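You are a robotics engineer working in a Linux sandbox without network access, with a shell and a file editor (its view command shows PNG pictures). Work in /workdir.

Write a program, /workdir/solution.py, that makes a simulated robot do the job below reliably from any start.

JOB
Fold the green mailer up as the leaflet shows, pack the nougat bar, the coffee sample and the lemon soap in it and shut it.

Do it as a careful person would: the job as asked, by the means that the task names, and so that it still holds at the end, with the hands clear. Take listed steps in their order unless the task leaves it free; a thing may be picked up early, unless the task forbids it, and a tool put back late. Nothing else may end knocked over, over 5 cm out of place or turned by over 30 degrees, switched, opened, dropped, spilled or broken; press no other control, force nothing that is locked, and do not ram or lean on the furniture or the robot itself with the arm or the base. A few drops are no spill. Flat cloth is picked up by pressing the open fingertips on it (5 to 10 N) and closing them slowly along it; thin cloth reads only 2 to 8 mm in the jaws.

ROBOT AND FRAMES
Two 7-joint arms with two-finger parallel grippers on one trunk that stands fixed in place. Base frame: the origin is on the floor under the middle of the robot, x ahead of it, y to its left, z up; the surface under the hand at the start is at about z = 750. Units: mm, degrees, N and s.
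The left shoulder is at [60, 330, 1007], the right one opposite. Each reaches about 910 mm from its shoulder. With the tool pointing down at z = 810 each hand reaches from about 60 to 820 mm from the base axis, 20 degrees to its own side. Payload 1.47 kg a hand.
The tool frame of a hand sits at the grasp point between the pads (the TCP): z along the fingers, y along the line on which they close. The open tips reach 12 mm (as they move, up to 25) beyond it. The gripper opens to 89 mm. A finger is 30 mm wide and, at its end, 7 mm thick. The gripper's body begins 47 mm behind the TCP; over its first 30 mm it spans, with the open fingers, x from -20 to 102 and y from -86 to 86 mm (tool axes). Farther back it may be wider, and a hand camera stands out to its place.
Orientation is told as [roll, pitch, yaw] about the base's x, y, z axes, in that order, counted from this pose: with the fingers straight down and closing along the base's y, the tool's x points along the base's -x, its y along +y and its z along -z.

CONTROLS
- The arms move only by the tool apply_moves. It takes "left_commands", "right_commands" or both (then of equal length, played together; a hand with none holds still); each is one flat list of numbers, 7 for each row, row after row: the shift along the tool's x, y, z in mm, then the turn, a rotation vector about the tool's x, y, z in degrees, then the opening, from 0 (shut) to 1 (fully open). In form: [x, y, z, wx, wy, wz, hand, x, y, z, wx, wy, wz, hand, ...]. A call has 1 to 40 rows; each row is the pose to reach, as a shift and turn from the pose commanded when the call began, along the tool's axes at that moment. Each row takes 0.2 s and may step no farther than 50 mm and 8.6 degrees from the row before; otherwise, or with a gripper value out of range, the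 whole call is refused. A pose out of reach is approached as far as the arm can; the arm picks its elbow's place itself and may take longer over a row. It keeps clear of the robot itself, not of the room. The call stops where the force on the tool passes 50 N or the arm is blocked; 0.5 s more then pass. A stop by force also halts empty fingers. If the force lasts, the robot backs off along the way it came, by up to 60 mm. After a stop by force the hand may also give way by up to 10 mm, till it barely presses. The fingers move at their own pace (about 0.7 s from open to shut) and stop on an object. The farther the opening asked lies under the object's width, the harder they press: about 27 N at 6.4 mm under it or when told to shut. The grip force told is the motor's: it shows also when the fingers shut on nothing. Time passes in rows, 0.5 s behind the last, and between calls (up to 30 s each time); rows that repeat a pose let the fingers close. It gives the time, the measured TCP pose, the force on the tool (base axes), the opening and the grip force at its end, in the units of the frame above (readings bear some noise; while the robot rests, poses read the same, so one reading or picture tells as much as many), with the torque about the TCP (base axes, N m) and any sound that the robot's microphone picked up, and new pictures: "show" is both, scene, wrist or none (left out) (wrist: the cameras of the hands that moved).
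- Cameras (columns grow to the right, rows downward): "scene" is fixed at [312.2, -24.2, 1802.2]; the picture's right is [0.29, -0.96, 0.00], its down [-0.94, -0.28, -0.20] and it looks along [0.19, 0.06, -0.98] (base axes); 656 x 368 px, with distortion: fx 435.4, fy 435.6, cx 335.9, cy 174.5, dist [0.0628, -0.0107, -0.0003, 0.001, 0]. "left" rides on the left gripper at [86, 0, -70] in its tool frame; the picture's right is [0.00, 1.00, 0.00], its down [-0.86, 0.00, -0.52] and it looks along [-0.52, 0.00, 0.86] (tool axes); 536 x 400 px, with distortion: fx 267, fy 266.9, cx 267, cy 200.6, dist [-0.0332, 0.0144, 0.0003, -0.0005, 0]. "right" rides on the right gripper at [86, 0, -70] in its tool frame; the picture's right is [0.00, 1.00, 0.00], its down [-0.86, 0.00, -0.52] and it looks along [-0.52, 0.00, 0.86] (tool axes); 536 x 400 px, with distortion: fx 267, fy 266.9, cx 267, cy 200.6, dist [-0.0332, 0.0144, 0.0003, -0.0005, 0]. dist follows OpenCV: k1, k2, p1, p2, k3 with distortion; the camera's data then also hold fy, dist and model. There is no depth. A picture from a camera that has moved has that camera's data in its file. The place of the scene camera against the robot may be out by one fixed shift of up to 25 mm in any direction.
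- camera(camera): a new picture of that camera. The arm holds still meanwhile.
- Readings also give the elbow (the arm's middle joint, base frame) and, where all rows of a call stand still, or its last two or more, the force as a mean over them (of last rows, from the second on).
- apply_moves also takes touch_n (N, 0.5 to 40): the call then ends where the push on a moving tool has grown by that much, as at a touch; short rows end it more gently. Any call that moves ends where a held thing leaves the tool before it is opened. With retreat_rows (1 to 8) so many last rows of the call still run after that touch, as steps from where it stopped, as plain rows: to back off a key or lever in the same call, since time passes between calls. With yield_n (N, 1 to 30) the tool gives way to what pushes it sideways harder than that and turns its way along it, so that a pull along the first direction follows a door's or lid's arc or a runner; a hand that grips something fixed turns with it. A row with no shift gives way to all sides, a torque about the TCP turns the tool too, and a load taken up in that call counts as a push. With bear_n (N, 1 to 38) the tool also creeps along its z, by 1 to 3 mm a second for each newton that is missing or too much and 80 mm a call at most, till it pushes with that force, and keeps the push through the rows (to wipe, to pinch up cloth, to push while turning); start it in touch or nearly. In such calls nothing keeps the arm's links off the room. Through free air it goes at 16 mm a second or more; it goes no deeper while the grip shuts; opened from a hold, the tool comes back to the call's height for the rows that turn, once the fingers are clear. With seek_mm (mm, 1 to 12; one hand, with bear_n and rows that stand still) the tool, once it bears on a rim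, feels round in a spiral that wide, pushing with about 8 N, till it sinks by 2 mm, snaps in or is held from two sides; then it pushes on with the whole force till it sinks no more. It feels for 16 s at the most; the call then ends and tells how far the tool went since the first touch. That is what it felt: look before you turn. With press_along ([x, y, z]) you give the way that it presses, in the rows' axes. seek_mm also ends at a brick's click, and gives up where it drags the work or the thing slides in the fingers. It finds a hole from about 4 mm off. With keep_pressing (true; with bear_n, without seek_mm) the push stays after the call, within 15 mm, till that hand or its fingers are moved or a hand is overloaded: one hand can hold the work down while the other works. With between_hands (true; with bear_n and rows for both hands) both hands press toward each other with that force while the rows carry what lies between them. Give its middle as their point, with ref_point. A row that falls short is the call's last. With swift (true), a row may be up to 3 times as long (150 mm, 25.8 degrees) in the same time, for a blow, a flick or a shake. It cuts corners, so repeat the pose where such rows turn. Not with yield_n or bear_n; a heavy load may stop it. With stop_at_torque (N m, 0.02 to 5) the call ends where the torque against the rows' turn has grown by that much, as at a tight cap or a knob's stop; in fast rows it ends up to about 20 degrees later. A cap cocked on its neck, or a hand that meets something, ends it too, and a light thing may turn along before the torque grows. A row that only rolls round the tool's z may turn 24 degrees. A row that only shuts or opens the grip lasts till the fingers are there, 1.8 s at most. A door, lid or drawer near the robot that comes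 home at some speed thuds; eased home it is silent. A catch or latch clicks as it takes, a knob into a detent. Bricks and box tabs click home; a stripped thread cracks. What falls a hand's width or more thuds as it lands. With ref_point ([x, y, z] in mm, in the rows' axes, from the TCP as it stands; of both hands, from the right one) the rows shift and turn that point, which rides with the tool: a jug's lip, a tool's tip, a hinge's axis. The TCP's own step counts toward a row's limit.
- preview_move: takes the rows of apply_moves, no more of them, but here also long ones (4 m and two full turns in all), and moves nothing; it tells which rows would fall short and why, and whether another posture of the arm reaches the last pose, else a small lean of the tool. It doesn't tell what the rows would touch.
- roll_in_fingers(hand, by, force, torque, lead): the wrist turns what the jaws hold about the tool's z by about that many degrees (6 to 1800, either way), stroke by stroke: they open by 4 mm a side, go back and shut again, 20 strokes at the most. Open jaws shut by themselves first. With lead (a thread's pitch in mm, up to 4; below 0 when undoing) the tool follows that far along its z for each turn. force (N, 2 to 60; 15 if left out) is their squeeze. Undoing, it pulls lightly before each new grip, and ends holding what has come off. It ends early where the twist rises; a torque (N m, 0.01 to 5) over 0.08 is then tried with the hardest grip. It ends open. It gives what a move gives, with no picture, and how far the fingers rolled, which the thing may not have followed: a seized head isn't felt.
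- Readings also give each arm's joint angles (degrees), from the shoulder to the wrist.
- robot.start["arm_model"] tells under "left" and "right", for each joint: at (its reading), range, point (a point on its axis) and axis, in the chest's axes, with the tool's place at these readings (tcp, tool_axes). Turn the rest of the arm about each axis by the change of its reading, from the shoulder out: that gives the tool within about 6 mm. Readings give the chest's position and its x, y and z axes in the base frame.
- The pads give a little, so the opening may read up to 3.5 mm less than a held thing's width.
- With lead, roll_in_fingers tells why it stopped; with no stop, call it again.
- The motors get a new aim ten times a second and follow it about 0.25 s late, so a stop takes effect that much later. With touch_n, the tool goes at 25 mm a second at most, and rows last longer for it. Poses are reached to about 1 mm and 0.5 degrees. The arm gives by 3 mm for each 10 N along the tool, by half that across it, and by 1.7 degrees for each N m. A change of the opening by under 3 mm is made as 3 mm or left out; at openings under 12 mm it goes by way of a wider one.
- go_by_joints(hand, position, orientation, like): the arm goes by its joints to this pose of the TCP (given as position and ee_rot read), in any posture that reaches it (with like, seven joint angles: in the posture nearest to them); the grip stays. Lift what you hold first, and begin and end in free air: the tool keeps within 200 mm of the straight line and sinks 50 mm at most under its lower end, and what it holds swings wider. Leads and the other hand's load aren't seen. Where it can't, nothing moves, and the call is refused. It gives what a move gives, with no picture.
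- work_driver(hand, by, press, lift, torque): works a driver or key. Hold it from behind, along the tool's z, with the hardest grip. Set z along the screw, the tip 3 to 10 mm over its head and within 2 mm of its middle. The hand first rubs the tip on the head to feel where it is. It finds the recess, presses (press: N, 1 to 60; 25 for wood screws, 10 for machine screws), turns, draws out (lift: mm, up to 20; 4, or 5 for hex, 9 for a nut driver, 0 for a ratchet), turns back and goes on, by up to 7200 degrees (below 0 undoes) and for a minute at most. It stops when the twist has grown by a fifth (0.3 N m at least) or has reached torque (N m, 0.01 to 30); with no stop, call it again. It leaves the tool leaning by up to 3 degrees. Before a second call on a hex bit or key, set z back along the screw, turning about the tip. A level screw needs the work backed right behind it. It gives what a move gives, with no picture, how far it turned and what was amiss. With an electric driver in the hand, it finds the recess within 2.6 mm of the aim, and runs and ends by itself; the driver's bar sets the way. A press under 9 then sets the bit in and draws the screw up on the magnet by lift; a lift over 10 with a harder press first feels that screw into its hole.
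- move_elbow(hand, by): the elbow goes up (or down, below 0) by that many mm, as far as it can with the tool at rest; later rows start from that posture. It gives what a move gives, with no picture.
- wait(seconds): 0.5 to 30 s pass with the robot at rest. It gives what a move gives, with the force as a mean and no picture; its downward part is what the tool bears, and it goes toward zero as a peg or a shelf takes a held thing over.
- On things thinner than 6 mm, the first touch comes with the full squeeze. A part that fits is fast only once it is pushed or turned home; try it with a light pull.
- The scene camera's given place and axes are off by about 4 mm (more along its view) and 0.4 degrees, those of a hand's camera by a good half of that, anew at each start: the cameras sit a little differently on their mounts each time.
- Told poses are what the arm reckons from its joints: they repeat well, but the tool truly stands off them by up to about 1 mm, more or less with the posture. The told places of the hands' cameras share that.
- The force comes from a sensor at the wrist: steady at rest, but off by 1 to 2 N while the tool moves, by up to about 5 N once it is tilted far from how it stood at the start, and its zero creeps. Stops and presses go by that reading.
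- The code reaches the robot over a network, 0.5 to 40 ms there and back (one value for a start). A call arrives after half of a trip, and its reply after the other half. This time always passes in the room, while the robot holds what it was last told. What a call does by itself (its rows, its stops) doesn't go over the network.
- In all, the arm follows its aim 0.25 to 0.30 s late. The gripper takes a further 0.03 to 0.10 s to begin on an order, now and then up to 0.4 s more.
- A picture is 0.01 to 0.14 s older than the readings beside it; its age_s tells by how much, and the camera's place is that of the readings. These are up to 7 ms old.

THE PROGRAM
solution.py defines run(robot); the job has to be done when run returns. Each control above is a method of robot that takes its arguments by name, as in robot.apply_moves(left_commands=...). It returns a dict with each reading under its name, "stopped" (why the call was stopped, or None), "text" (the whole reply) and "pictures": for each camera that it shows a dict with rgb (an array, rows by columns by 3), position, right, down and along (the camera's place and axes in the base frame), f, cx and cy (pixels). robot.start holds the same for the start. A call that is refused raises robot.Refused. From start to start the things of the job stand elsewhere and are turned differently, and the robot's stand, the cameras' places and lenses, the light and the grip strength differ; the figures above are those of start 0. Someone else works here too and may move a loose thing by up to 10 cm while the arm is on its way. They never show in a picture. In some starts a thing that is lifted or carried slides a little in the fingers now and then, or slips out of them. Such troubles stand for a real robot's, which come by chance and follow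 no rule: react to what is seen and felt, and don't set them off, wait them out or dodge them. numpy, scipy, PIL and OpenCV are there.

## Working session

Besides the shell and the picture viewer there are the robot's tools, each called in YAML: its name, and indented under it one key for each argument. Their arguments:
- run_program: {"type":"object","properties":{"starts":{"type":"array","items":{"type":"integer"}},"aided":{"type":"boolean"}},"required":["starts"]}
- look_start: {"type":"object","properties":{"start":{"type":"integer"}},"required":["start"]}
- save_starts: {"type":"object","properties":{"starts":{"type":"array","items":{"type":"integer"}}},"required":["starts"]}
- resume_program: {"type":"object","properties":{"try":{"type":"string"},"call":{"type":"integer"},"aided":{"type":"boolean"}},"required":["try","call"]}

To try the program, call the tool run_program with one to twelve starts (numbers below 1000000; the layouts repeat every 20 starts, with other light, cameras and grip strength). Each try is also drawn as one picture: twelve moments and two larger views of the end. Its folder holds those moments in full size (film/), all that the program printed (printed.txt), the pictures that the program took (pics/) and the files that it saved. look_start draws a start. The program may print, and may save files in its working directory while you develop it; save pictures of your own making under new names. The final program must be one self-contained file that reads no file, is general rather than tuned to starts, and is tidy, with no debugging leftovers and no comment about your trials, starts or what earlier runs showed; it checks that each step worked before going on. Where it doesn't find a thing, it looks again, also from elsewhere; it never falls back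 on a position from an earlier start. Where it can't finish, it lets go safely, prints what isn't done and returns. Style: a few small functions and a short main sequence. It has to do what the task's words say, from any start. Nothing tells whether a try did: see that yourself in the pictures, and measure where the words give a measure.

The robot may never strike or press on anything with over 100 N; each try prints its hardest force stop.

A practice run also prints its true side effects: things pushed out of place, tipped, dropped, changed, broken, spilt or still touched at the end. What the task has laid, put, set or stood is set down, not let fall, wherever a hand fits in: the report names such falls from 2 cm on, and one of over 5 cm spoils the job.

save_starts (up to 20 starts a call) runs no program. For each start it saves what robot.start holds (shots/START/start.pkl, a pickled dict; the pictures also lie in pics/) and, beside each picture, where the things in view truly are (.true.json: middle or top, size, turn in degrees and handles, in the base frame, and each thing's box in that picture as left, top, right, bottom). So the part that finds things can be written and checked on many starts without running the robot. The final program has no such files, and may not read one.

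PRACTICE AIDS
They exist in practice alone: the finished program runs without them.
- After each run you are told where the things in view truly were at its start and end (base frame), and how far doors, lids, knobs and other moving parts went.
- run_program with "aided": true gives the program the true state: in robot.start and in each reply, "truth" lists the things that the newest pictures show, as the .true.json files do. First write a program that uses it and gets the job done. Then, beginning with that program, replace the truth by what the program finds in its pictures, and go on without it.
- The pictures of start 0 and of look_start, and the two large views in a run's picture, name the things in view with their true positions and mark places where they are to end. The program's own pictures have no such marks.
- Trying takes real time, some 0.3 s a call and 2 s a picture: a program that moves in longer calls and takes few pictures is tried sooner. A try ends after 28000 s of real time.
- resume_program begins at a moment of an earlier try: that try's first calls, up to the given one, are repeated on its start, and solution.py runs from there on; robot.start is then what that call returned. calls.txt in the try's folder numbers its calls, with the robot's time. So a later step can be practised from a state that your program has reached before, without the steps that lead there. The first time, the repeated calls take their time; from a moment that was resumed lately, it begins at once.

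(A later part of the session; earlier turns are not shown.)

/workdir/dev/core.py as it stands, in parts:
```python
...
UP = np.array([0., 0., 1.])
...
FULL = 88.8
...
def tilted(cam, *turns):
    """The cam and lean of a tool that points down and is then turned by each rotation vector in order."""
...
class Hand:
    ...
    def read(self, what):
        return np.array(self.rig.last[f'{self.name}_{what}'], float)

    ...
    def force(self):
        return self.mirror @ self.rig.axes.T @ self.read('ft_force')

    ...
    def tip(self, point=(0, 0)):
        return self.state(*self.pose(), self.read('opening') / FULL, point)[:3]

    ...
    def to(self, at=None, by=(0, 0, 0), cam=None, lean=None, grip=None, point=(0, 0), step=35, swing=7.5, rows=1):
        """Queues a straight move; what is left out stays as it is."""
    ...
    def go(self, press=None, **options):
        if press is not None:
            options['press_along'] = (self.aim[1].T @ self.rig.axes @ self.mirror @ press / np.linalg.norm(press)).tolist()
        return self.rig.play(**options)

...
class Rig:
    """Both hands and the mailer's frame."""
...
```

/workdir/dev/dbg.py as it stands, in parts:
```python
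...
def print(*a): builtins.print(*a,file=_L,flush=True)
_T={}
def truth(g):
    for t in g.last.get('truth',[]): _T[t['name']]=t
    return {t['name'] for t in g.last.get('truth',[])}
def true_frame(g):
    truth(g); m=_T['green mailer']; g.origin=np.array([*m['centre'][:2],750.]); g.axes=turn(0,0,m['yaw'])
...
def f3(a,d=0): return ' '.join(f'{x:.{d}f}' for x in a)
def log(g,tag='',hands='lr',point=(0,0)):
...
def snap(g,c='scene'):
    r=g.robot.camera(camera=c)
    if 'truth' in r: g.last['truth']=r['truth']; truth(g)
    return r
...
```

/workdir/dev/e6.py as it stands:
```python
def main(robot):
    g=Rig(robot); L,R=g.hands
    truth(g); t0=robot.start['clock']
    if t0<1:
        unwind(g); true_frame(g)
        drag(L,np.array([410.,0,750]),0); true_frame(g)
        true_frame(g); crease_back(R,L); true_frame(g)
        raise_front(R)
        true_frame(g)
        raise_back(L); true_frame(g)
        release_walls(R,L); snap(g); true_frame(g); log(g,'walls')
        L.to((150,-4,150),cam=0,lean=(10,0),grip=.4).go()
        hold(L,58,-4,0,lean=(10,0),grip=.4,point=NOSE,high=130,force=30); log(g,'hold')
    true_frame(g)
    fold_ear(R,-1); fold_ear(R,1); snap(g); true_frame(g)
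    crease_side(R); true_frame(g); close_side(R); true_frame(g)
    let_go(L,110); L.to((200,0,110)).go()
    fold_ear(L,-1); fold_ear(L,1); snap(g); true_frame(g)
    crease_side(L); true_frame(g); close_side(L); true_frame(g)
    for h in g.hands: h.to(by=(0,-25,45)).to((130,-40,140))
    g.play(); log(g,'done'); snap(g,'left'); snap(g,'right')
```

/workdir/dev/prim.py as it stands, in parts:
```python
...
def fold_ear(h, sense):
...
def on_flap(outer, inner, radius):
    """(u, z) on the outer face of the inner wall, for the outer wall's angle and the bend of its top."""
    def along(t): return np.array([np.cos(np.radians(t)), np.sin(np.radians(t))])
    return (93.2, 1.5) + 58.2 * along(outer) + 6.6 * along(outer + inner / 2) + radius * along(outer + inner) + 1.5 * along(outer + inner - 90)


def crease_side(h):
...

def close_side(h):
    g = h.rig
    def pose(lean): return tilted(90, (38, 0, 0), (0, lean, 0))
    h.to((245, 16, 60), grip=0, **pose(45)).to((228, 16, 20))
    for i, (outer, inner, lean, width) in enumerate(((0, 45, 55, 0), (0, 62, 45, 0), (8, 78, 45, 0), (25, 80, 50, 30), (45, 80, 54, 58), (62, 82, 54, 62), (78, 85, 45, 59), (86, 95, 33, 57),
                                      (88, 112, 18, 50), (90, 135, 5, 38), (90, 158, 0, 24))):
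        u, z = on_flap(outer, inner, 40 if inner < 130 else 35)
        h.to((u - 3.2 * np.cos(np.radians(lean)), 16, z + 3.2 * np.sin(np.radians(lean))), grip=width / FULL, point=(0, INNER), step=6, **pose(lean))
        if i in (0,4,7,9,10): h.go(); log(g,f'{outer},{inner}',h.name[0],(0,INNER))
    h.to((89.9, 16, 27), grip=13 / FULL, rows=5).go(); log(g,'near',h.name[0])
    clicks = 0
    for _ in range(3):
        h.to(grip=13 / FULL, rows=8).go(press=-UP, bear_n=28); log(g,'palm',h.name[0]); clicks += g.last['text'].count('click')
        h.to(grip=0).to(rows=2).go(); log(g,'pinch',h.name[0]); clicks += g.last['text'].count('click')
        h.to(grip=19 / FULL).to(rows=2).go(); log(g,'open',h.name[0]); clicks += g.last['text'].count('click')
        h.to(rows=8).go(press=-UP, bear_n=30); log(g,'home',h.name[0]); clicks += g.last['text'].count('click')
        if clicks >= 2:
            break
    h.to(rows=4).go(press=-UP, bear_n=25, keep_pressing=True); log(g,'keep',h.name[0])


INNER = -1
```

resume_program:
  try: "038_start19"
  call: 44
  aided: true

```text
start 19: the program ran to its end; ended at 294 s after 70 calls; force stops 1, the hardest at 60 N; side effects: sample box right inner is still touched; sample box left inner is still touched; picture: runs/040_start19/film.png
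truly, at the start (base frame, mm): green mailer middle [435.0, 9.0, 751.0], turned -84.0 degrees; nougat bar middle [524.0, 352.0, 767.0], turned 99.0 degrees; green mailer inside top [439.0, 10.0, 753.0], turned -84.0 degrees; coffee sample middle [514.0, -423.0, 767.0], turned 5.0 degrees; lemon soap middle [499.0, -332.0, 767.0], turned 14.0 degrees; green mailer left outer wall middle [421.0, 131.0, 751.0], turned to -0.0 degrees (shut 90.0, open 0.0); green mailer left back ear middle [508.0, 134.0, 751.0], turned to 0.0 degrees (shut 90.0, open 0.0); green mailer left wall top middle [418.0, 163.0, 751.0], turned to 0.0 degrees (shut 90.0, open 0.0); green mailer left inner wall middle [414.0, 195.0, 751.0], turned to 0.0 degrees (shut 90.0, open 0.0); green mailer back wall middle [522.0, 19.0, 751.0], turned to -0.0 degrees (shut 90.0, open 0.0); green mailer left front ear middle [336.0, 115.0, 751.0], turned to -0.0 degrees (shut 90.0, open 0.0); green mailer front wall middle [348.0, 0.0, 751.0], turned to 0.0 degrees (shut 90.0, open 0.0); green mailer left lid wing middle [598.0, 131.0, 751.0], turned to 0.0 degrees (shut 90.0, open 0.0); green mailer lid middle [608.0, 28.0, 751.0], turned to -0.0 degrees (shut 90.0, open 0.0); green mailer right inner wall middle [455.0, -176.0, 751.0], turned to 0.0 degrees (shut 90.0, open 0.0); green mailer right outer wall middle [448.0, -112.0, 751.0], turned to -0.0 degrees (shut 90.0, open 0.0)
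truly, at the end (base frame, mm): green mailer middle [365.0, -26.0, 852.0], turned -84.0 degrees; nougat bar middle [524.0, 352.0, 767.0], turned 99.0 degrees; green mailer inside top [369.0, -25.0, 854.0], turned -84.0 degrees; coffee sample middle [514.0, -423.0, 767.0], turned 5.0 degrees; lemon soap middle [499.0, -332.0, 767.0], turned 14.0 degrees; green mailer right outer wall middle [375.0, -116.0, 889.0], turned to 90.0 degrees (shut 90.0, open 0.0); green mailer right inner wall middle [374.0, -108.0, 892.0], turned to 112.5 degrees (shut 90.0, open 0.0); green mailer left wall top middle [355.0, 69.0, 903.0], turned to 86.2 degrees (shut 90.0, open 0.0); green mailer right wall top middle [374.0, -110.0, 919.0], turned to 65.8 degrees (shut 90.0, open 0.0); green mailer right back ear middle [408.0, -109.0, 888.0], turned to 89.6 degrees (shut 90.0, open 0.0); green mailer left outer wall middle [355.0, 70.0, 874.0], turned to 89.5 degrees (shut 90.0, open 0.0); green mailer left inner wall middle [356.0, 63.0, 875.0], turned to 93.0 degrees (shut 90.0, open 0.0); green mailer left back ear middle [389.0, 70.0, 873.0], turned to 89.5 degrees (shut 90.0, open 0.0); green mailer left lid wing middle [444.0, 96.0, 951.0], turned to 0.3 degrees (shut 90.0, open 0.0); green mailer front wall middle [305.0, -29.0, 882.0], turned to 87.9 degrees (shut 90.0, open 0.0); green mailer back wall middle [424.0, -17.0, 881.0], turned to 87.9 degrees (shut 90.0, open 0.0)
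truly, parts that move: green mailer left outer wall turns from 90 (shut) to 0 (open) degrees: -0 at the start, -0.1 to 90.5 on the way, 89.5 at the end; green mailer left back ear turns from 90 (shut) to 0 (open) degrees: 0 at the start, -40 to 159.5 on the way, 89.5 at the end; green mailer left wall top turns from 90 (shut) to 0 (open) degrees: 0 at the start, -0.1 to 88.7 on the way, 86.2 at the end; green mailer left inner wall turns from 90 (shut) to 0 (open) degrees: 0 at the start, 0 to 132.4 on the way, 93 at the end; green mailer back wall turns from 90 (shut) to 0 (open) degrees: -0 at the start, -0 to 90.8 on the way, 87.9 at the end; green mailer left front ear turns from 90 (shut) to 0 (open) degrees: -0 at the start, -42.9 to 157 on the way, 89.5 at the end; green mailer front wall turns from 90 (shut) to 0 (open) degrees: 0 at the start, 0 to 96.8 on the way, 87.9 at the end; green mailer left lid wing turns from 90 (shut) to 0 (open) degrees: 0 at the start, 0 to 0.4 on the way, 0.3 at the end
```

```bash
cd /workdir && dev/L 210 | sed 's/lbe=-[0-9]*.\? //; s/lfe=-[0-9]*.\? //'; tail -4 $(ls -d runs/*|tail -1)/calls.txt
```

```text
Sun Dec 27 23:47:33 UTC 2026
/workdir/runs/040_start19
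ear     124s |r 53.6 -31.8 21.0 F 0.0 0.9 -0.2 | bw=88 fw=86 l=-28 rbe=-40 rfe=159 
off     127s |r 179.9 -17.8 35.0 F -0.7 0.2 -0.2 | bw=88 fw=85 l=-28 rbe=-40 rfe=81 
ear     140s |r 54.8 38.9 20.5 F -0.5 -0.2 0.0 | bw=82 fw=85 l=-28 rbe=159 rfe=81 BOX 1 2 1 y0 t0 
off     143s |r 180.2 19.1 34.6 F -0.5 0.3 0.0 | bw=82 fw=85 l=-28? rbe=84 rfe=77 BOX 1 2 1 y0 t0 
edge    153s |r 217.0 25.9 -0.1 F 3.1 0.0 -0.3 | bw=82 fw=85 l=-28 rbe=84? rfe=77 
second  157s |r 216.3 -22.6 2.0 F 6.8 -0.1 0.1 | bw=82 fw=85 l=-28 rbe=84? rfe=77 riw=3 row=4 rwt=3 
buckle  158s |r 212.9 -23.2 10.5 F 9.9 -2.6 1.8 | bw=82 fw=85 l=-28 rbe=84? rfe=77 riw=11 rwt=10 
fold88  163s |r 159.0 0.5 51.5 F 1.4 0.6 0.4 | bw=82 fw=85 l=-28 rbe=84 rfe=77 riw=72 row=4 rwt=14 
off     165s |r 228.9 -0.3 70.0 F -0.5 0.4 -0.5 | bw=82 fw=85 l=-28 rbe=84 rfe=77 riw=34 row=4? 
0,45    171s |r 187.8 16.7 40.2 F 7.1 -1.3 11.1 | bw=82 fw=85 l=-28 rbe=84 rfe=77 riw=61 
45,80   175s |r 110.7 15.7 85.9 F -0.2 -1.3 1.6 | bw=82 fw=83 l=-28 rbe=84 rfe=85 riw=60 row=64 rwt=8 
86,95   179s |r 49.2 16.0 66.9 F -1.1 0.4 1.0 | bw=82 fw=83 l=-28 rbe=90 rfe=90 riw=88 row=90 rwt=12 
90,135  181s |r 56.9 15.9 39.6 F -3.0 0.1 0.1 | bw=82 fw=83 l=-28 rbe=89 rfe=89 riw=128 row=89 rwt=10 
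90,158  182s |r 65.8 15.9 33.0 F -3.1 -0.6 5.3 | bw=82 fw=83 l=-28 rbe=90 rfe=90 riw=131 row=90 rwt=22 
near    184s |r 86.7 16.2 28.6 F -6.6 1.3 1.7 | bw=82 fw=83 l=-28 rbe=90 rfe=90 riw=126 row=90 rwt=43 
palm    187s |r 88.1 16.4 17.0 F 1.8 -3.1 26.6 | bw=83 fw=83 l=-28 rbe=90 rfe=90 riw=108 row=90 rwt=67 
pinch   188s |r 89.7 16.3 16.8 F 3.7 -4.3 28.6 | bw=83 fw=83 l=-28 rbe=90 rfe=90 riw=110 row=90 rwt=69 
open    190s |r 87.1 16.0 16.1 F 3.1 -2.7 26.4 | bw=83 fw=83 l=-28 rbe=91 rfe=91 riw=110 row=90 rwt=68 
home    192s |r 86.9 16.0 15.9 F 4.5 -3.3 29.9 | bw=83 fw=83 l=-28 rbe=91 rfe=91 riw=110 row=90 rwt=68 
palm    195s |r 87.8 16.1 15.9 F 4.5 -3.2 28.9 | bw=83 fw=83 l=-28 rbe=90 rfe=90 riw=110 row=90 rwt=69 
pinch   196s |r 90.0 16.3 15.9 F 7.9 -5.3 29.9 | bw=83 fw=83 l=-28 rbe=90 rfe=90 riw=109 row=90 rwt=71 
open    198s |r 87.2 16.5 15.4 F 3.0 -2.0 27.1 | bw=83 fw=83 l=-28 rbe=92 rfe=92 riw=104 row=91 rwt=70 
home    200s |r 86.7 16.5 15.2 F 4.7 -2.8 30.9 | bw=83 fw=83 l=-28 rbe=92 rfe=92 riw=103 row=91 rwt=70 
palm    202s |r 86.8 16.8 15.6 F 2.5 -0.9 28.1 | bw=83 fw=83 l=-28 rbe=91 rfe=90 riw=103 row=90 rwt=70 
pinch   204s |r 88.6 16.8 15.5 F 6.1 -3.2 29.6 | bw=83 fw=83 l=-28 rbe=90 rfe=90 riw=107 row=90 rwt=70 
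open    206s |r 87.5 17.0 15.5 F 3.9 -0.5 27.6 | bw=83 fw=83 l=-28 rbe=92 rfe=92 riw=104 row=91 rwt=70 
home    208s |r 87.1 17.0 15.3 F 4.6 -0.5 30.5 | bw=83 fw=83 l=-28 rbe=92 rfe=92 riw=104 row=91 rwt=70 
keep    210s |r 87.4 17.1 15.6 F 3.2 0.6 24.8 | bw=83 fw=83 l=-28 rbe=92 rfe=92 riw=104 row=91 rwt=70 
ear     223s |l 53.8 -31.8 21.8 F 0.9 0.8 0.5 | bw=83 fw=85 lfe=157 l=-28? rbe=91 rfe=90 riw=100 row=90 rwt=72 
off     226s |l 179.3 -18.2 35.8 F 0.2 -0.2 0.1 | bw=83 fw=85 lfe=80 l=-28? rbe=90 rfe=90 riw=100 row=90 rwt=72 
ear     236s |l 53.9 38.2 21.8 F 0.8 -0.5 0.4 | bw=83 fw=85 lbe=160 lfe=80 l=-28 rbe=90 rfe=90 riw=99 row=90 rwt=72 
off     239s |l 180.0 17.8 35.8 F -0.0 0.4 0.3 | bw=83 fw=85 lbe=81 lfe=80 l=-28? rbe=90 rfe=90 riw=99 row=90 rwt=73 
edge    249s |l 216.7 25.0 0.1 F 3.7 0.7 0.4 | bw=83 fw=85 lbe=81? lfe=80? l=-28? rbe=90 rfe=90 riw=98 row=90 rwt=73 
second  253s |l 215.8 -24.5 1.5 F 7.0 1.0 0.4 | bw=83 fw=85 lbe=81? lfe=80? liw=2 low=3 lwt=3 l=-28? rbe=90 rfe=90 riw=98 row=90 rwt=73 
buckle  254s |l 212.6 -24.5 9.7 F 9.2 -0.4 1.8 | bw=83 fw=85 lbe=81? lfe=80? liw=10 lwt=10 l=-28? rbe=90 rfe=90 riw=97 row=90 rwt=74 BOX 1 1 1 y-1 t0 
fold88  259s |l 158.2 0.8 51.9 F 2.2 -0.4 0.8 | bw=83 fw=85? lbe=81 lfe=80 liw=71 low=4 lwt=15 l=-28? rbe=90 rfe=90 riw=97 row=90 rwt=74 BOX 1 2 1 y-1 t0 
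off     261s |l 229.5 0.3 70.3 F 0.1 0.4 0.0 | bw=83 fw=85 lbe=81? lfe=80? liw=34 low=4? lwt=4 l=-28 rbe=90 rfe=90 riw=96 row=90 rwt=74 BOX 1 2 1 y-1 t0 
0,45    267s |l 190.4 17.7 39.3 F 13.4 -2.9 15.6 | bw=83 fw=85 lbe=81 lfe=80? liw=56 l=-28? rbe=90 rfe=90 riw=96 row=90 rwt=75 
45,80   271s |l 111.2 15.2 86.0 F 1.9 -0.5 1.7 | bw=83 fw=85? lbe=84 lfe=84 liw=64 low=60 lwt=11 l=-28? rbe=90 rfe=90 riw=95 row=90 rwt=75 
86,95   275s |l 49.8 16.1 67.2 F 0.7 0.6 1.6 | bw=83 fw=85? lbe=90 lfe=90 liw=87 low=90 lwt=14 l=-28? rbe=89 rfe=90 riw=94 row=89 rwt=76 
90,135  277s |l 57.4 15.8 39.6 F -0.2 -0.4 1.6 | bw=83? fw=84 lbe=89 lfe=89 liw=127 low=88 lwt=13 l=-28? rbe=89 rfe=90 riw=94 row=89 rwt=76 
90,158  280s |l 67.5 15.8 30.1 F -1.9 -1.0 3.6 | bw=83? fw=85 lbe=90 lfe=90 liw=132 low=90 lwt=25 l=-28? rbe=89 rfe=89 riw=94 row=89 rwt=76 
near    282s |l 86.2 15.7 27.5 F -4.9 -0.0 0.0 | bw=84 fw=85? lbe=90 lfe=90 liw=128 low=90 lwt=40 l=-28? rbe=89 rfe=89 riw=94 row=89 rwt=76 
palm    285s |l 88.1 15.4 15.8 F -1.4 -4.3 27.2 | bw=84 fw=85? lbe=90 lfe=90 liw=106 low=90 lwt=70 l=-28? rbe=89 rfe=89 riw=93 row=89 rwt=77 
pinch   286s |l 89.7 15.6 15.8 F 2.7 -6.3 25.7 | bw=84 fw=85? lbe=90 lfe=90 liw=109 low=90 lwt=71 l=-28? rbe=89 rfe=89 riw=93 row=89 rwt=77 BOX 0 0 1 y-1 t0 
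open    288s |l 88.8 15.2 14.5 F -0.5 -4.2 22.6 | bw=88 fw=85? lbe=90 lfe=90 liw=94 low=90 lwt=86 l=-28? rbe=89 rfe=89 riw=93 row=89 rwt=77 heard: click, click
home    291s |l 88.2 15.1 13.5 F 0.2 -4.4 29.5 | bw=88 fw=85? lbe=90 lfe=90 liw=92 low=90 lwt=89 l=-28? rbe=89 rfe=89 riw=93 row=89 rwt=77 
keep    292s |l 88.4 15.4 13.7 F -0.2 -3.6 25.2 | bw=88 fw=85? lbe=90 lfe=90 liw=92 low=90 lwt=89 l=-28? rbe=89 rfe=89 riw=93 row=89 rwt=77 
!! main 441 293.8 stopped in row 5 (left hand): the force on the tool passed its limit at 60 N (the readings are from after the 
abort   294s |l 83.9 -49.1 141.9 F -3.6 -0.2 0.2 |r 109.9 -49.6 127.6 F -5.4 -0.4 0.2 | bw=88? fw=85? lbe=90 lfe=90 liw=93 low=90 lwt=86 l=-28? rbe=90 rfe=90 riw=112 row=90 rwt=66 BOX 19 -64 103 y0 t5 STOP:row 
111 292.0 s apply_moves
112 293.8 s apply_moves
113 293.8 s camera
114 293.8 s camera
```

```bash
cd /workdir && python3 - <<'E'
s=open('/workdir/dev/prim.py').read()
i=s.index("def close_side")
s=s[:i]+'''def close_side(h):
    g = h.rig
    def pose(lean, back=38): return tilted(90, (back, 0, 0), (0, lean, 0))
    h.to((240, 16, 50), grip=0, **pose(36, 20)).to((222, 16, 16)).to((190, 16, 17), step=8, **pose(42, 22))
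    for i, (outer, inner, lean, width) in enumerate(((0, 62, 45, 0), (8, 78, 45, 0), (25, 80, 50, 30), (45, 80, 54, 58), (62, 82, 54, 62), (78, 85, 45, 59), (86, 95, 33, 57),
                                      (88, 112, 18, 50), (90, 135, 5, 38), (90, 158, 0, 24))):
        u, z = on_flap(outer, inner, 40 if inner < 130 else 35)
        h.to((u - 3.2 * np.cos(np.radians(lean)), 16, z + 3.2 * np.sin(np.radians(lean))), grip=width / FULL, point=(0, INNER), step=6, **pose(lean, 38 if i else 30))
        if i in (0,3,6,9): h.go(); log(g,f'{outer},{inner}',h.name[0],(0,INNER))
    h.to((90.5, 16, 27), grip=13 / FULL, rows=5).go(); log(g,'near',h.name[0])
    clicks = 0
    h.to(rows=8).go(press=-UP, bear_n=28); log(g,'palm',h.name[0]); clicks += g.last['text'].count('click')
    for swing in (3, 3, 3):
        h.to(by=(.8 * swing, 0, 0), rows=6, **pose(-swing * (_ := locals().get('_', 0) + 1))).go(press=-UP, bear_n=30); log(g,'swing',h.name[0]); clicks += g.last['text'].count('click')
        if clicks >= 2:
            break
    h.to((90, None, None), grip=24 / FULL, rows=4, **pose(0)).to(rows=4).go(press=-UP, bear_n=25, keep_pressing=True); log(g,'keep',h.name[0])


INNER = -1
'''
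s=s.replace("""    for swing in (3, 3, 3):
        h.to(by=(.8 * swing, 0, 0), rows=6, **pose(-swing * (_ := locals().get('_', 0) + 1)))""","""    for swing in (3, 6, 9):
        h.to(by=(2.4, 0, 0), rows=6, **pose(-swing))""")
open('/workdir/dev/prim.py','w').write(s)
s=open('dev/e6.py').read()
s=s.replace("    true_frame(g)\n    fold_ear(R,-1); fold_ear(R,1); snap(g); true_frame(g)\n    crease_side(R); true_frame(g); close_side(R)","        true_frame(g)\n        fold_ear(R,-1); fold_ear(R,1); snap(g); true_frame(g)\n        crease_side(R)\n    true_frame(g); close_side(R)")
s=s.replace("h.to(by=(0,-25,45)).to((130,-40,140))","h.to(by=(0,-8,16),step=4).to(by=(0,-30,50)).to((130,-40,140))")
open('dev/e6.py','w').write(s)
E
dev/B prim e6 && python3 dev/mock.py 19; grep -n " 165\.\| 164\." runs/040_start19/calls.txt
```

```text
63 fold_ear h.go(); log(g,'ear',h.name[0]) {'gap': 41, 'table': 50, 'reach': 18}
64 fold_ear h.to((180, sense * 18, 35)).go(); log(g,'off',h.name[0]) {'gap': 45, 'table': 50, 'reach': 16}
start 19 calls 109
60:60 165.4 s apply_moves
```

resume_program:
  try: "040_start19"
  call: 60
  aided: true

```text
start 19: the program ran to its end; ended at 284 s after 45 calls; force stops 1, the hardest at 63 N; side effects: sample box right inner is still touched; sample box left inner is still touched; picture: runs/041_start19/film.png
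truly, at the start (base frame, mm): green mailer middle [435.0, 9.0, 751.0], turned -84.0 degrees; nougat bar middle [524.0, 352.0, 767.0], turned 99.0 degrees; green mailer inside top [439.0, 10.0, 753.0], turned -84.0 degrees; coffee sample middle [514.0, -423.0, 767.0], turned 5.0 degrees; lemon soap middle [499.0, -332.0, 767.0], turned 14.0 degrees; green mailer left outer wall middle [421.0, 131.0, 751.0], turned to -0.0 degrees (shut 90.0, open 0.0); green mailer left back ear middle [508.0, 134.0, 751.0], turned to 0.0 degrees (shut 90.0, open 0.0); green mailer left wall top middle [418.0, 163.0, 751.0], turned to 0.0 degrees (shut 90.0, open 0.0); green mailer left inner wall middle [414.0, 195.0, 751.0], turned to 0.0 degrees (shut 90.0, open 0.0); green mailer back wall middle [522.0, 19.0, 751.0], turned to -0.0 degrees (shut 90.0, open 0.0); green mailer left front ear middle [336.0, 115.0, 751.0], turned to -0.0 degrees (shut 90.0, open 0.0); green mailer front wall middle [348.0, 0.0, 751.0], turned to 0.0 degrees (shut 90.0, open 0.0); green mailer left lid wing middle [598.0, 131.0, 751.0], turned to 0.0 degrees (shut 90.0, open 0.0); green mailer lid middle [608.0, 28.0, 751.0], turned to -0.0 degrees (shut 90.0, open 0.0); green mailer right inner wall middle [455.0, -176.0, 751.0], turned to 0.0 degrees (shut 90.0, open 0.0); green mailer right outer wall middle [448.0, -112.0, 751.0], turned to -0.0 degrees (shut 90.0, open 0.0)
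truly, at the end (base frame, mm): green mailer middle [370.0, -20.0, 874.0], turned -85.0 degrees; nougat bar middle [524.0, 352.0, 767.0], turned 99.0 degrees; green mailer inside top [374.0, -20.0, 876.0], turned -85.0 degrees; coffee sample middle [514.0, -423.0, 767.0], turned 5.0 degrees; lemon soap middle [499.0, -332.0, 767.0], turned 14.0 degrees; green mailer right outer wall middle [375.0, -114.0, 901.0], turned to 90.3 degrees (shut 90.0, open 0.0); green mailer right inner wall middle [374.0, -108.0, 905.0], turned to 116.8 degrees (shut 90.0, open 0.0); green mailer left outer wall middle [360.0, 71.0, 905.0], turned to 90.4 degrees (shut 90.0, open 0.0); green mailer left inner wall middle [360.0, 65.0, 908.0], turned to 118.4 degrees (shut 90.0, open 0.0); green mailer right wall top middle [372.0, -112.0, 932.0], turned to 62.9 degrees (shut 90.0, open 0.0); green mailer left wall top middle [358.0, 67.0, 935.0], turned to 61.2 degrees (shut 90.0, open 0.0); green mailer left back ear middle [396.0, 71.0, 910.0], turned to 89.9 degrees (shut 90.0, open 0.0); green mailer right back ear middle [411.0, -108.0, 906.0], turned to 89.8 degrees (shut 90.0, open 0.0); green mailer front wall middle [306.0, -26.0, 897.0], turned to 83.6 degrees (shut 90.0, open 0.0); green mailer back wall middle [429.0, -16.0, 909.0], turned to 83.5 degrees (shut 90.0, open 0.0); green mailer left lid wing middle [450.0, 87.0, 991.0], turned to 0.3 degrees (shut 90.0, open 0.0)
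truly, parts that move: green mailer left outer wall turns from 90 (shut) to 0 (open) degrees: -0 at the start, -1.9 to 90.5 on the way, 90.4 at the end; green mailer left back ear turns from 90 (shut) to 0 (open) degrees: 0 at the start, 0 to 91.4 on the way, 89.9 at the end; green mailer left wall top turns from 90 (shut) to 0 (open) degrees: 0 at the start, -0.1 to 70.4 on the way, 61.2 at the end; green mailer left inner wall turns from 90 (shut) to 0 (open) degrees: 0 at the start, 0 to 132.6 on the way, 118.4 at the end; green mailer back wall turns from 90 (shut) to 0 (open) degrees: -0 at the start, -0 to 90.8 on the way, 83.5 at the end; green mailer left front ear turns from 90 (shut) to 0 (open) degrees: -0 at the start, -42.9 to 172 on the way, 89.9 at the end; green mailer front wall turns from 90 (shut) to 0 (open) degrees: 0 at the start, 0 to 96.8 on the way, 83.6 at the end; green mailer left lid wing turns from 90 (shut) to 0 (open) degrees: 0 at the start, 0 to 0.4 on the way, 0.3 at the end
```

```bash
cd /workdir && dev/L 210 | sed 's/lbe=-[0-9]*.\? //; s/lfe=-[0-9]*.\? //' | grep -v "^\(edge\|second\|buckle\|off\)"; tail -4 $(ls -d runs/*|tail -1)/calls.txt
```

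```text
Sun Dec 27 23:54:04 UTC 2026
/workdir/runs/041_start19
0,62    171s |r 175.1 15.9 41.2 F -0.3 -0.4 -1.3 | bw=82 fw=85 l=-28 rbe=84 rfe=77 riw=50 row=13 rwt=6 
45,80   175s |r 110.9 16.0 85.6 F 0.0 -1.5 1.4 | bw=82 fw=83 l=-28? rbe=85 rfe=85 riw=54 row=68 rwt=7 
86,95   178s |r 50.2 15.8 66.4 F -0.7 0.5 1.3 | bw=82 fw=83 l=-28? rbe=90 rfe=90 riw=89 row=90 rwt=12 
90,158  182s |r 68.0 15.3 30.0 F -3.6 -0.4 -0.5 | bw=82 fw=83 l=-28? rbe=90 rfe=90 riw=128 row=90 rwt=30 
near    184s |r 87.5 15.4 27.1 F -9.1 0.6 -0.5 | bw=82 fw=83 l=-28? rbe=90 rfe=90 riw=125 row=90 rwt=45 
palm    187s |r 87.8 16.1 16.4 F 3.0 -4.6 26.6 | bw=83 fw=83 l=-28? rbe=90 rfe=90 riw=104 row=90 rwt=70 
swing   189s |r 87.9 15.9 16.0 F 3.4 -3.7 30.7 | bw=83 fw=83 l=-28? rbe=91 rfe=91 riw=105 row=90 rwt=69 
swing   191s |r 89.0 16.3 16.6 F 3.0 -3.7 31.4 | bw=83 fw=83 l=-28? rbe=92 rfe=92 riw=106 row=91 rwt=69 
swing   193s |r 90.5 16.4 16.8 F 1.9 -2.9 31.4 | bw=83 fw=83 l=-28? rbe=92 rfe=92 riw=107 row=91 rwt=68 
keep    195s |r 87.7 16.3 16.4 F -11.5 1.0 25.7 | bw=83 fw=83 l=-28? rbe=89 rfe=89 riw=106 row=90 rwt=70 
ear     209s |l 53.7 -31.7 21.7 F 0.6 1.0 0.1 | bw=83 fw=83 lfe=172 low=-2 l=-28? rbe=90 rfe=90 riw=106 row=90 rwt=70 BOX 6 8 4 y-4 t2 
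ear     222s |l 54.0 37.9 21.6 F 2.0 -1.0 2.8 | bw=83 fw=91 lfe=130 l=-28? rbe=90 rfe=90 riw=105 row=90 rwt=71 BOX 8 6 1 y-4 t0 
fold88  246s |l 158.6 0.3 51.8 F 2.1 0.7 1.1 | bw=83 fw=83? lbe=73 lfe=82 liw=69 low=4 lwt=16 l=-28? rbe=90 rfe=90 riw=105 row=90 rwt=71 
0,62    254s |l 175.2 15.7 41.8 F 1.5 -0.1 -0.7 | bw=83 fw=83 lbe=73 lfe=82? liw=46 low=12 lwt=10 l=-28? rbe=90 rfe=90 riw=105 row=90 rwt=71 
45,80   258s |l 110.8 16.3 85.9 F 1.7 -0.9 1.5 | bw=83 fw=83? lbe=85 lfe=85 liw=51 low=68 lwt=11 l=-28? rbe=90 rfe=90 riw=105 row=90 rwt=71 
86,95   265s |l 49.3 16.7 67.9 F 1.2 -0.1 2.0 | bw=83 fw=83? lbe=90 lfe=90 liw=84 low=90 lwt=16 l=-28? rbe=90 rfe=90 riw=105 row=90 rwt=71 
90,158  267s |l 66.1 16.7 31.8 F -0.6 -2.0 6.7 | bw=83 fw=83? lbe=90 lfe=90 liw=133 low=90 lwt=22 l=-28? rbe=90 rfe=90 riw=105 row=90 rwt=71 
near    269s |l 86.7 16.6 29.0 F -3.3 -0.7 3.1 | bw=83 fw=83? lbe=90 lfe=90 liw=128 low=90 lwt=40 l=-28? rbe=90 rfe=90 riw=105 row=90 rwt=71 
palm    272s |l 88.5 16.6 18.2 F -5.9 -3.3 26.3 | bw=84 fw=83? lbe=90 lfe=90 liw=117 low=90 lwt=57 l=-28? rbe=90 rfe=90 riw=105 row=90 rwt=71 
swing   274s |l 89.0 16.2 16.3 F -2.0 -0.6 24.9 | bw=84 fw=83? lbe=91 lfe=91 liw=107 low=90 lwt=69 l=-28? rbe=90 rfe=90 riw=105 row=90 rwt=71 
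swing   276s |l 90.4 16.0 15.7 F 4.9 -8.1 37.3 | bw=84 fw=83? lbe=91 lfe=91 liw=109 low=90 lwt=69 l=-28? rbe=90 rfe=90 riw=104 row=90 rwt=71 
swing   279s |l 91.7 16.5 16.1 F 4.2 -6.3 30.7 | bw=84 fw=83? lbe=91 lfe=91 liw=109 low=90 lwt=69 l=-28? rbe=90 rfe=90 riw=104 row=90 rwt=71 
keep    281s |l 88.0 17.0 17.0 F -14.6 1.0 25.7 | bw=84 fw=83? lbe=89 lfe=90 liw=107 low=90 lwt=70 l=-28? rbe=90 rfe=90 riw=104 row=90 rwt=71 
!! main 440 283.7 stopped in row 10 (left hand): the force on the tool passed its limit at 63 N (the readings are from after the
abort   284s |l 92.7 -47.8 143.2 F -7.0 0.7 -1.7 |r 106.8 -49.8 136.0 F -7.2 -0.5 0.0 | bw=84? fw=84 lbe=90 lfe=90 liw=118 low=90 lwt=61 l=-28? rbe=90 rfe=90 riw=117 row=90 rwt=63 BOX 9 -62 124 y1 t5 STOP:row 1
102 280.9 s apply_moves
103 283.7 s apply_moves
104 283.7 s camera
105 283.7 s camera
```

```bash
cd /workdir && grep -n " 18[2-7]\." runs/041_start19/calls.txt; cat > dev/e7.py <<'E'
def main(robot):
    g=Rig(robot); L,R=g.hands
    truth(g); true_frame(g); h=R; R.grip=13/FULL
    def pose(lean, back=38): return tilted(90, (back, 0, 0), (0, lean, 0))
    def tx(t):
        a=[_T['green mailer '+n]['now'] for n in('right outer wall','right wall top','right inner wall','front wall','back wall','right front ear','right back ear')]
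        print(t,f3(h.tip((0,INNER)),1),'F',f3(h.force(),1),'op',R.read('opening'),R.read('finger_force'),a,'sum %.1f'%(a[1]+a[2]),'CLICK'*g.last['text'].count('click'))
    tx('near')
    h.to((77,16,26),grip=24/FULL,point=(0,INNER),rows=4,**pose(4)).go(); tx('wide')
    h.to(rows=8).go(press=-UP,bear_n=22); tx('palm')
    for k in range(1,9):
        h.to(by=(1.2,0,0),point=(0,INNER),rows=3,**pose(4-1.3*k)).go(press=-UP,bear_n=22); tx('swing')
    h.to(rows=8).go(press=-UP,bear_n=32); tx('home')
E
dev/B prim e7
```

```text
65:65 182.5 s apply_moves
66:66 184.2 s apply_moves
67:67 185.1 s apply_moves
68:68 187.4 s apply_moves
```

```bash
cd /workdir; ls; cat dev/core.py
```

```text
__pycache__
dev
pics
runs
shots
solution.py
start0
v
import re

import cv2
import numpy as np
from scipy.spatial.transform import Rotation as Rot

UP = np.array([0., 0., 1.])
DOWN_AXES = np.diag([-1., 1., -1.])
FULL = 88.8


class Failed(Exception):
    """A step that could not be done."""


def turn(*rotvec):
    return Rot.from_rotvec(rotvec, degrees=True).as_matrix()


def attitude(A):
    """Heading of the camera side and lean of the top, for tool axes in a hand's own frame."""
    top = -A[:, 2]
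    lean = top[:2] * np.degrees(np.arccos(min(1, top[2]))) / max(np.hypot(*top[:2]), 1e-9)
    x = turn(lean[1], -lean[0], 0) @ A[:, 0]
    return np.degrees(np.arctan2(x[1], x[0])), lean


def tilted(cam, *turns):
    """The cam and lean of a tool that points down and is then turned by each rotation vector in order."""
    A = turn(0, 0, cam) @ np.diag([1., -1., -1.])
    for rotvec in turns:
        A = turn(*rotvec) @ A
    heading, lean = attitude(A)
    return dict(cam=cam + (heading - cam + 180) % 360 - 180, lean=list(lean))


def tip_length(grip):
    """How far the fingertips reach beyond the TCP."""
    return np.interp(grip * FULL, [0, 8, 18, 31, 44, 58, 71.3, 80, 89],
                     [24.5, 25, 25.2, 24.8, 23.8, 21.6, 18.4, 15.7, 12])


def on_tip(point, grip):
    """Tool coordinates of a fingertip point: (x, which finger: -1, 1, or 0 for midway)."""
    return np.array([point[0], point[1] * (grip * FULL / 2 + 3.2), tip_length(grip)])


class Hand:
    """One arm, steered in the mailer's frame (u to the hand's own side, v toward the lid, z above the table).

    A pose is a place for a point of the fingertips, the heading of the camera side (0 outward, 90 toward
    the lid), the lean of the tool's top toward u and v, and the grip.
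    """

    def __init__(self, rig, name):
        self.rig, self.name, self.side = rig, name, 1 if name == 'right' else -1
        self.mirror = np.diag([self.side, 1., 1.])
        self.flip = np.diag([1., self.side, 1.])
        self.grip = min(1., self.read('opening') / FULL)
        self.rows, self.aim, self.unsure, self.holding = [], None, True, False

    def read(self, what):
        return np.array(self.rig.last[f'{self.name}_{what}'], float)

    def pose(self):
        return self.read('position'), Rot.from_euler('xyz', self.read('ee_rot'), degrees=True).as_matrix() @ DOWN_AXES

    def force(self):
        return self.mirror @ self.rig.axes.T @ self.read('ft_force')

    def find_aim(self):
        """After a stop or a press, reckons the commanded pose: where the hand would stand without its load."""
        p, R = self.pose()
        force = R.T @ self.read('ft_force')
        self.unsure = np.linalg.norm(force) > 3
        self.aim = p - self.unsure * R @ (force * [.15, .15, .3]), R

    def state(self, p, R, grip, point):
        A = self.mirror @ self.rig.axes.T @ R @ self.flip
        at = self.mirror @ self.rig.axes.T @ (p - self.rig.origin) + A @ on_tip(point, grip)
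        cam, lean = attitude(A)
        cut = -70 - self.side * self.rig.heading()
        return np.r_[at, (cam - cut) % 360 + cut, lean]

    def tip(self, point=(0, 0)):
        return self.state(*self.pose(), self.read('opening') / FULL, point)[:3]

    def placed(self, q, grip, point):
        A = turn(-q[5], q[4], 0) @ turn(0, 0, q[3]) @ np.diag([1., -1., -1.])
        p = q[:3] - A @ on_tip(point, grip)
        return self.rig.origin + self.rig.axes @ self.mirror @ p, self.rig.axes @ self.mirror @ A @ self.flip

    def to(self, at=None, by=(0, 0, 0), cam=None, lean=None, grip=None, point=(0, 0), step=35, swing=7.5, rows=1):
        """Queues a straight move; what is left out stays as it is."""
        if self.unsure and not self.rows:
            self.find_aim()
        p, R, grip0 = self.rows[-1] if self.rows else (*self.aim, self.grip)
        grip = grip0 if grip is None else grip
        a = self.state(p, R, grip0, point)
        b = a.copy()
        for i, x in enumerate([*(at or [None] * 3), cam, *(lean or [None] * 2)]):
            b[i] = a[i] if x is None else x
        b[:3] += by
        angle = np.linalg.norm(b[3:] - a[3:])
        n = int(np.ceil(max(rows, np.linalg.norm(b[:3] - a[:3]) / step, angle / swing) - 1e-6))
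        for k in np.arange(1, n + 1) / n:
            between = grip0 + k * (grip - grip0)
            self.rows.append((*self.placed(a + k * (b - a), between, point), between))
        return self

    def go(self, press=None, **options):
        if press is not None:
            options['press_along'] = (self.aim[1].T @ self.rig.axes @ self.mirror @ press / np.linalg.norm(press)).tolist()
        return self.rig.play(**options)

    def bridge(self, row):
        """Three rows from where the hand stopped to a row of its way."""
        (p0, R0), (p, R, grip) = self.aim, row
        rest = Rot.from_matrix(R0.T @ R).as_rotvec(degrees=True)
        return [(p0 + k * (p - p0), R0 @ turn(*k * rest), grip) for k in (1 / 3, 2 / 3, 1)]

    def commands(self, rows):
        p0, R0 = self.aim
        return [float(x) for p, R, grip in rows
                for x in (*R0.T @ (p - p0), *Rot.from_matrix(R0.T @ R).as_rotvec(degrees=True), np.clip(grip, 0, 1))]


class Rig:
    """Both hands and the mailer's frame."""

    def __init__(self, robot):
        self.robot, self.last = robot, robot.start
        self.origin, self.axes = np.array([450., 0., 750.]), turn(0, 0, -90)
        self.left, self.right = Hand(self, 'left'), Hand(self, 'right')
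        self.hands = self.left, self.right

    def heading(self):
        return np.degrees(np.arctan2(self.axes[1, 1], self.axes[0, 1]))

    def play(self, **options):
        """Runs the queued rows of both hands; tells why they ended early, if they did."""
        todo = {h: h.rows for h in self.hands if h.rows}
        n, i = max(map(len, todo.values())), 0
        for h in todo:
            todo[h], h.rows = h.rows + h.rows[-1:] * (n - len(h.rows)), []
        while i < n:
            rows = {h: todo[h][i:i + 40] for h in todo}
            self.last = self.robot.apply_moves(**{h.name + '_commands': h.commands(rows[h]) for h in rows}, **options)
            why = self.last['stopped'] or ('out of reach' if 'out of reach' in self.last['text'] else None)
            for h in rows:
                *h.aim, h.grip = rows[h][-1]
                if why or 'bear_n' in options or h.unsure:
                    h.find_aim()
                    h.unsure |= 'keep_pressing' in options
            if why and 'left the tool' in why and not any(h.holding for h in rows):
                i += int(re.search(r'row (\d+)', why).group(1))
                todo = {h: h.bridge(todo[h][min(i, n) - 1]) + todo[h][i:] for h in todo}
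                n, i = max(map(len, todo.values())), 0
            elif why:
                return why
            else:
                i += 40
```

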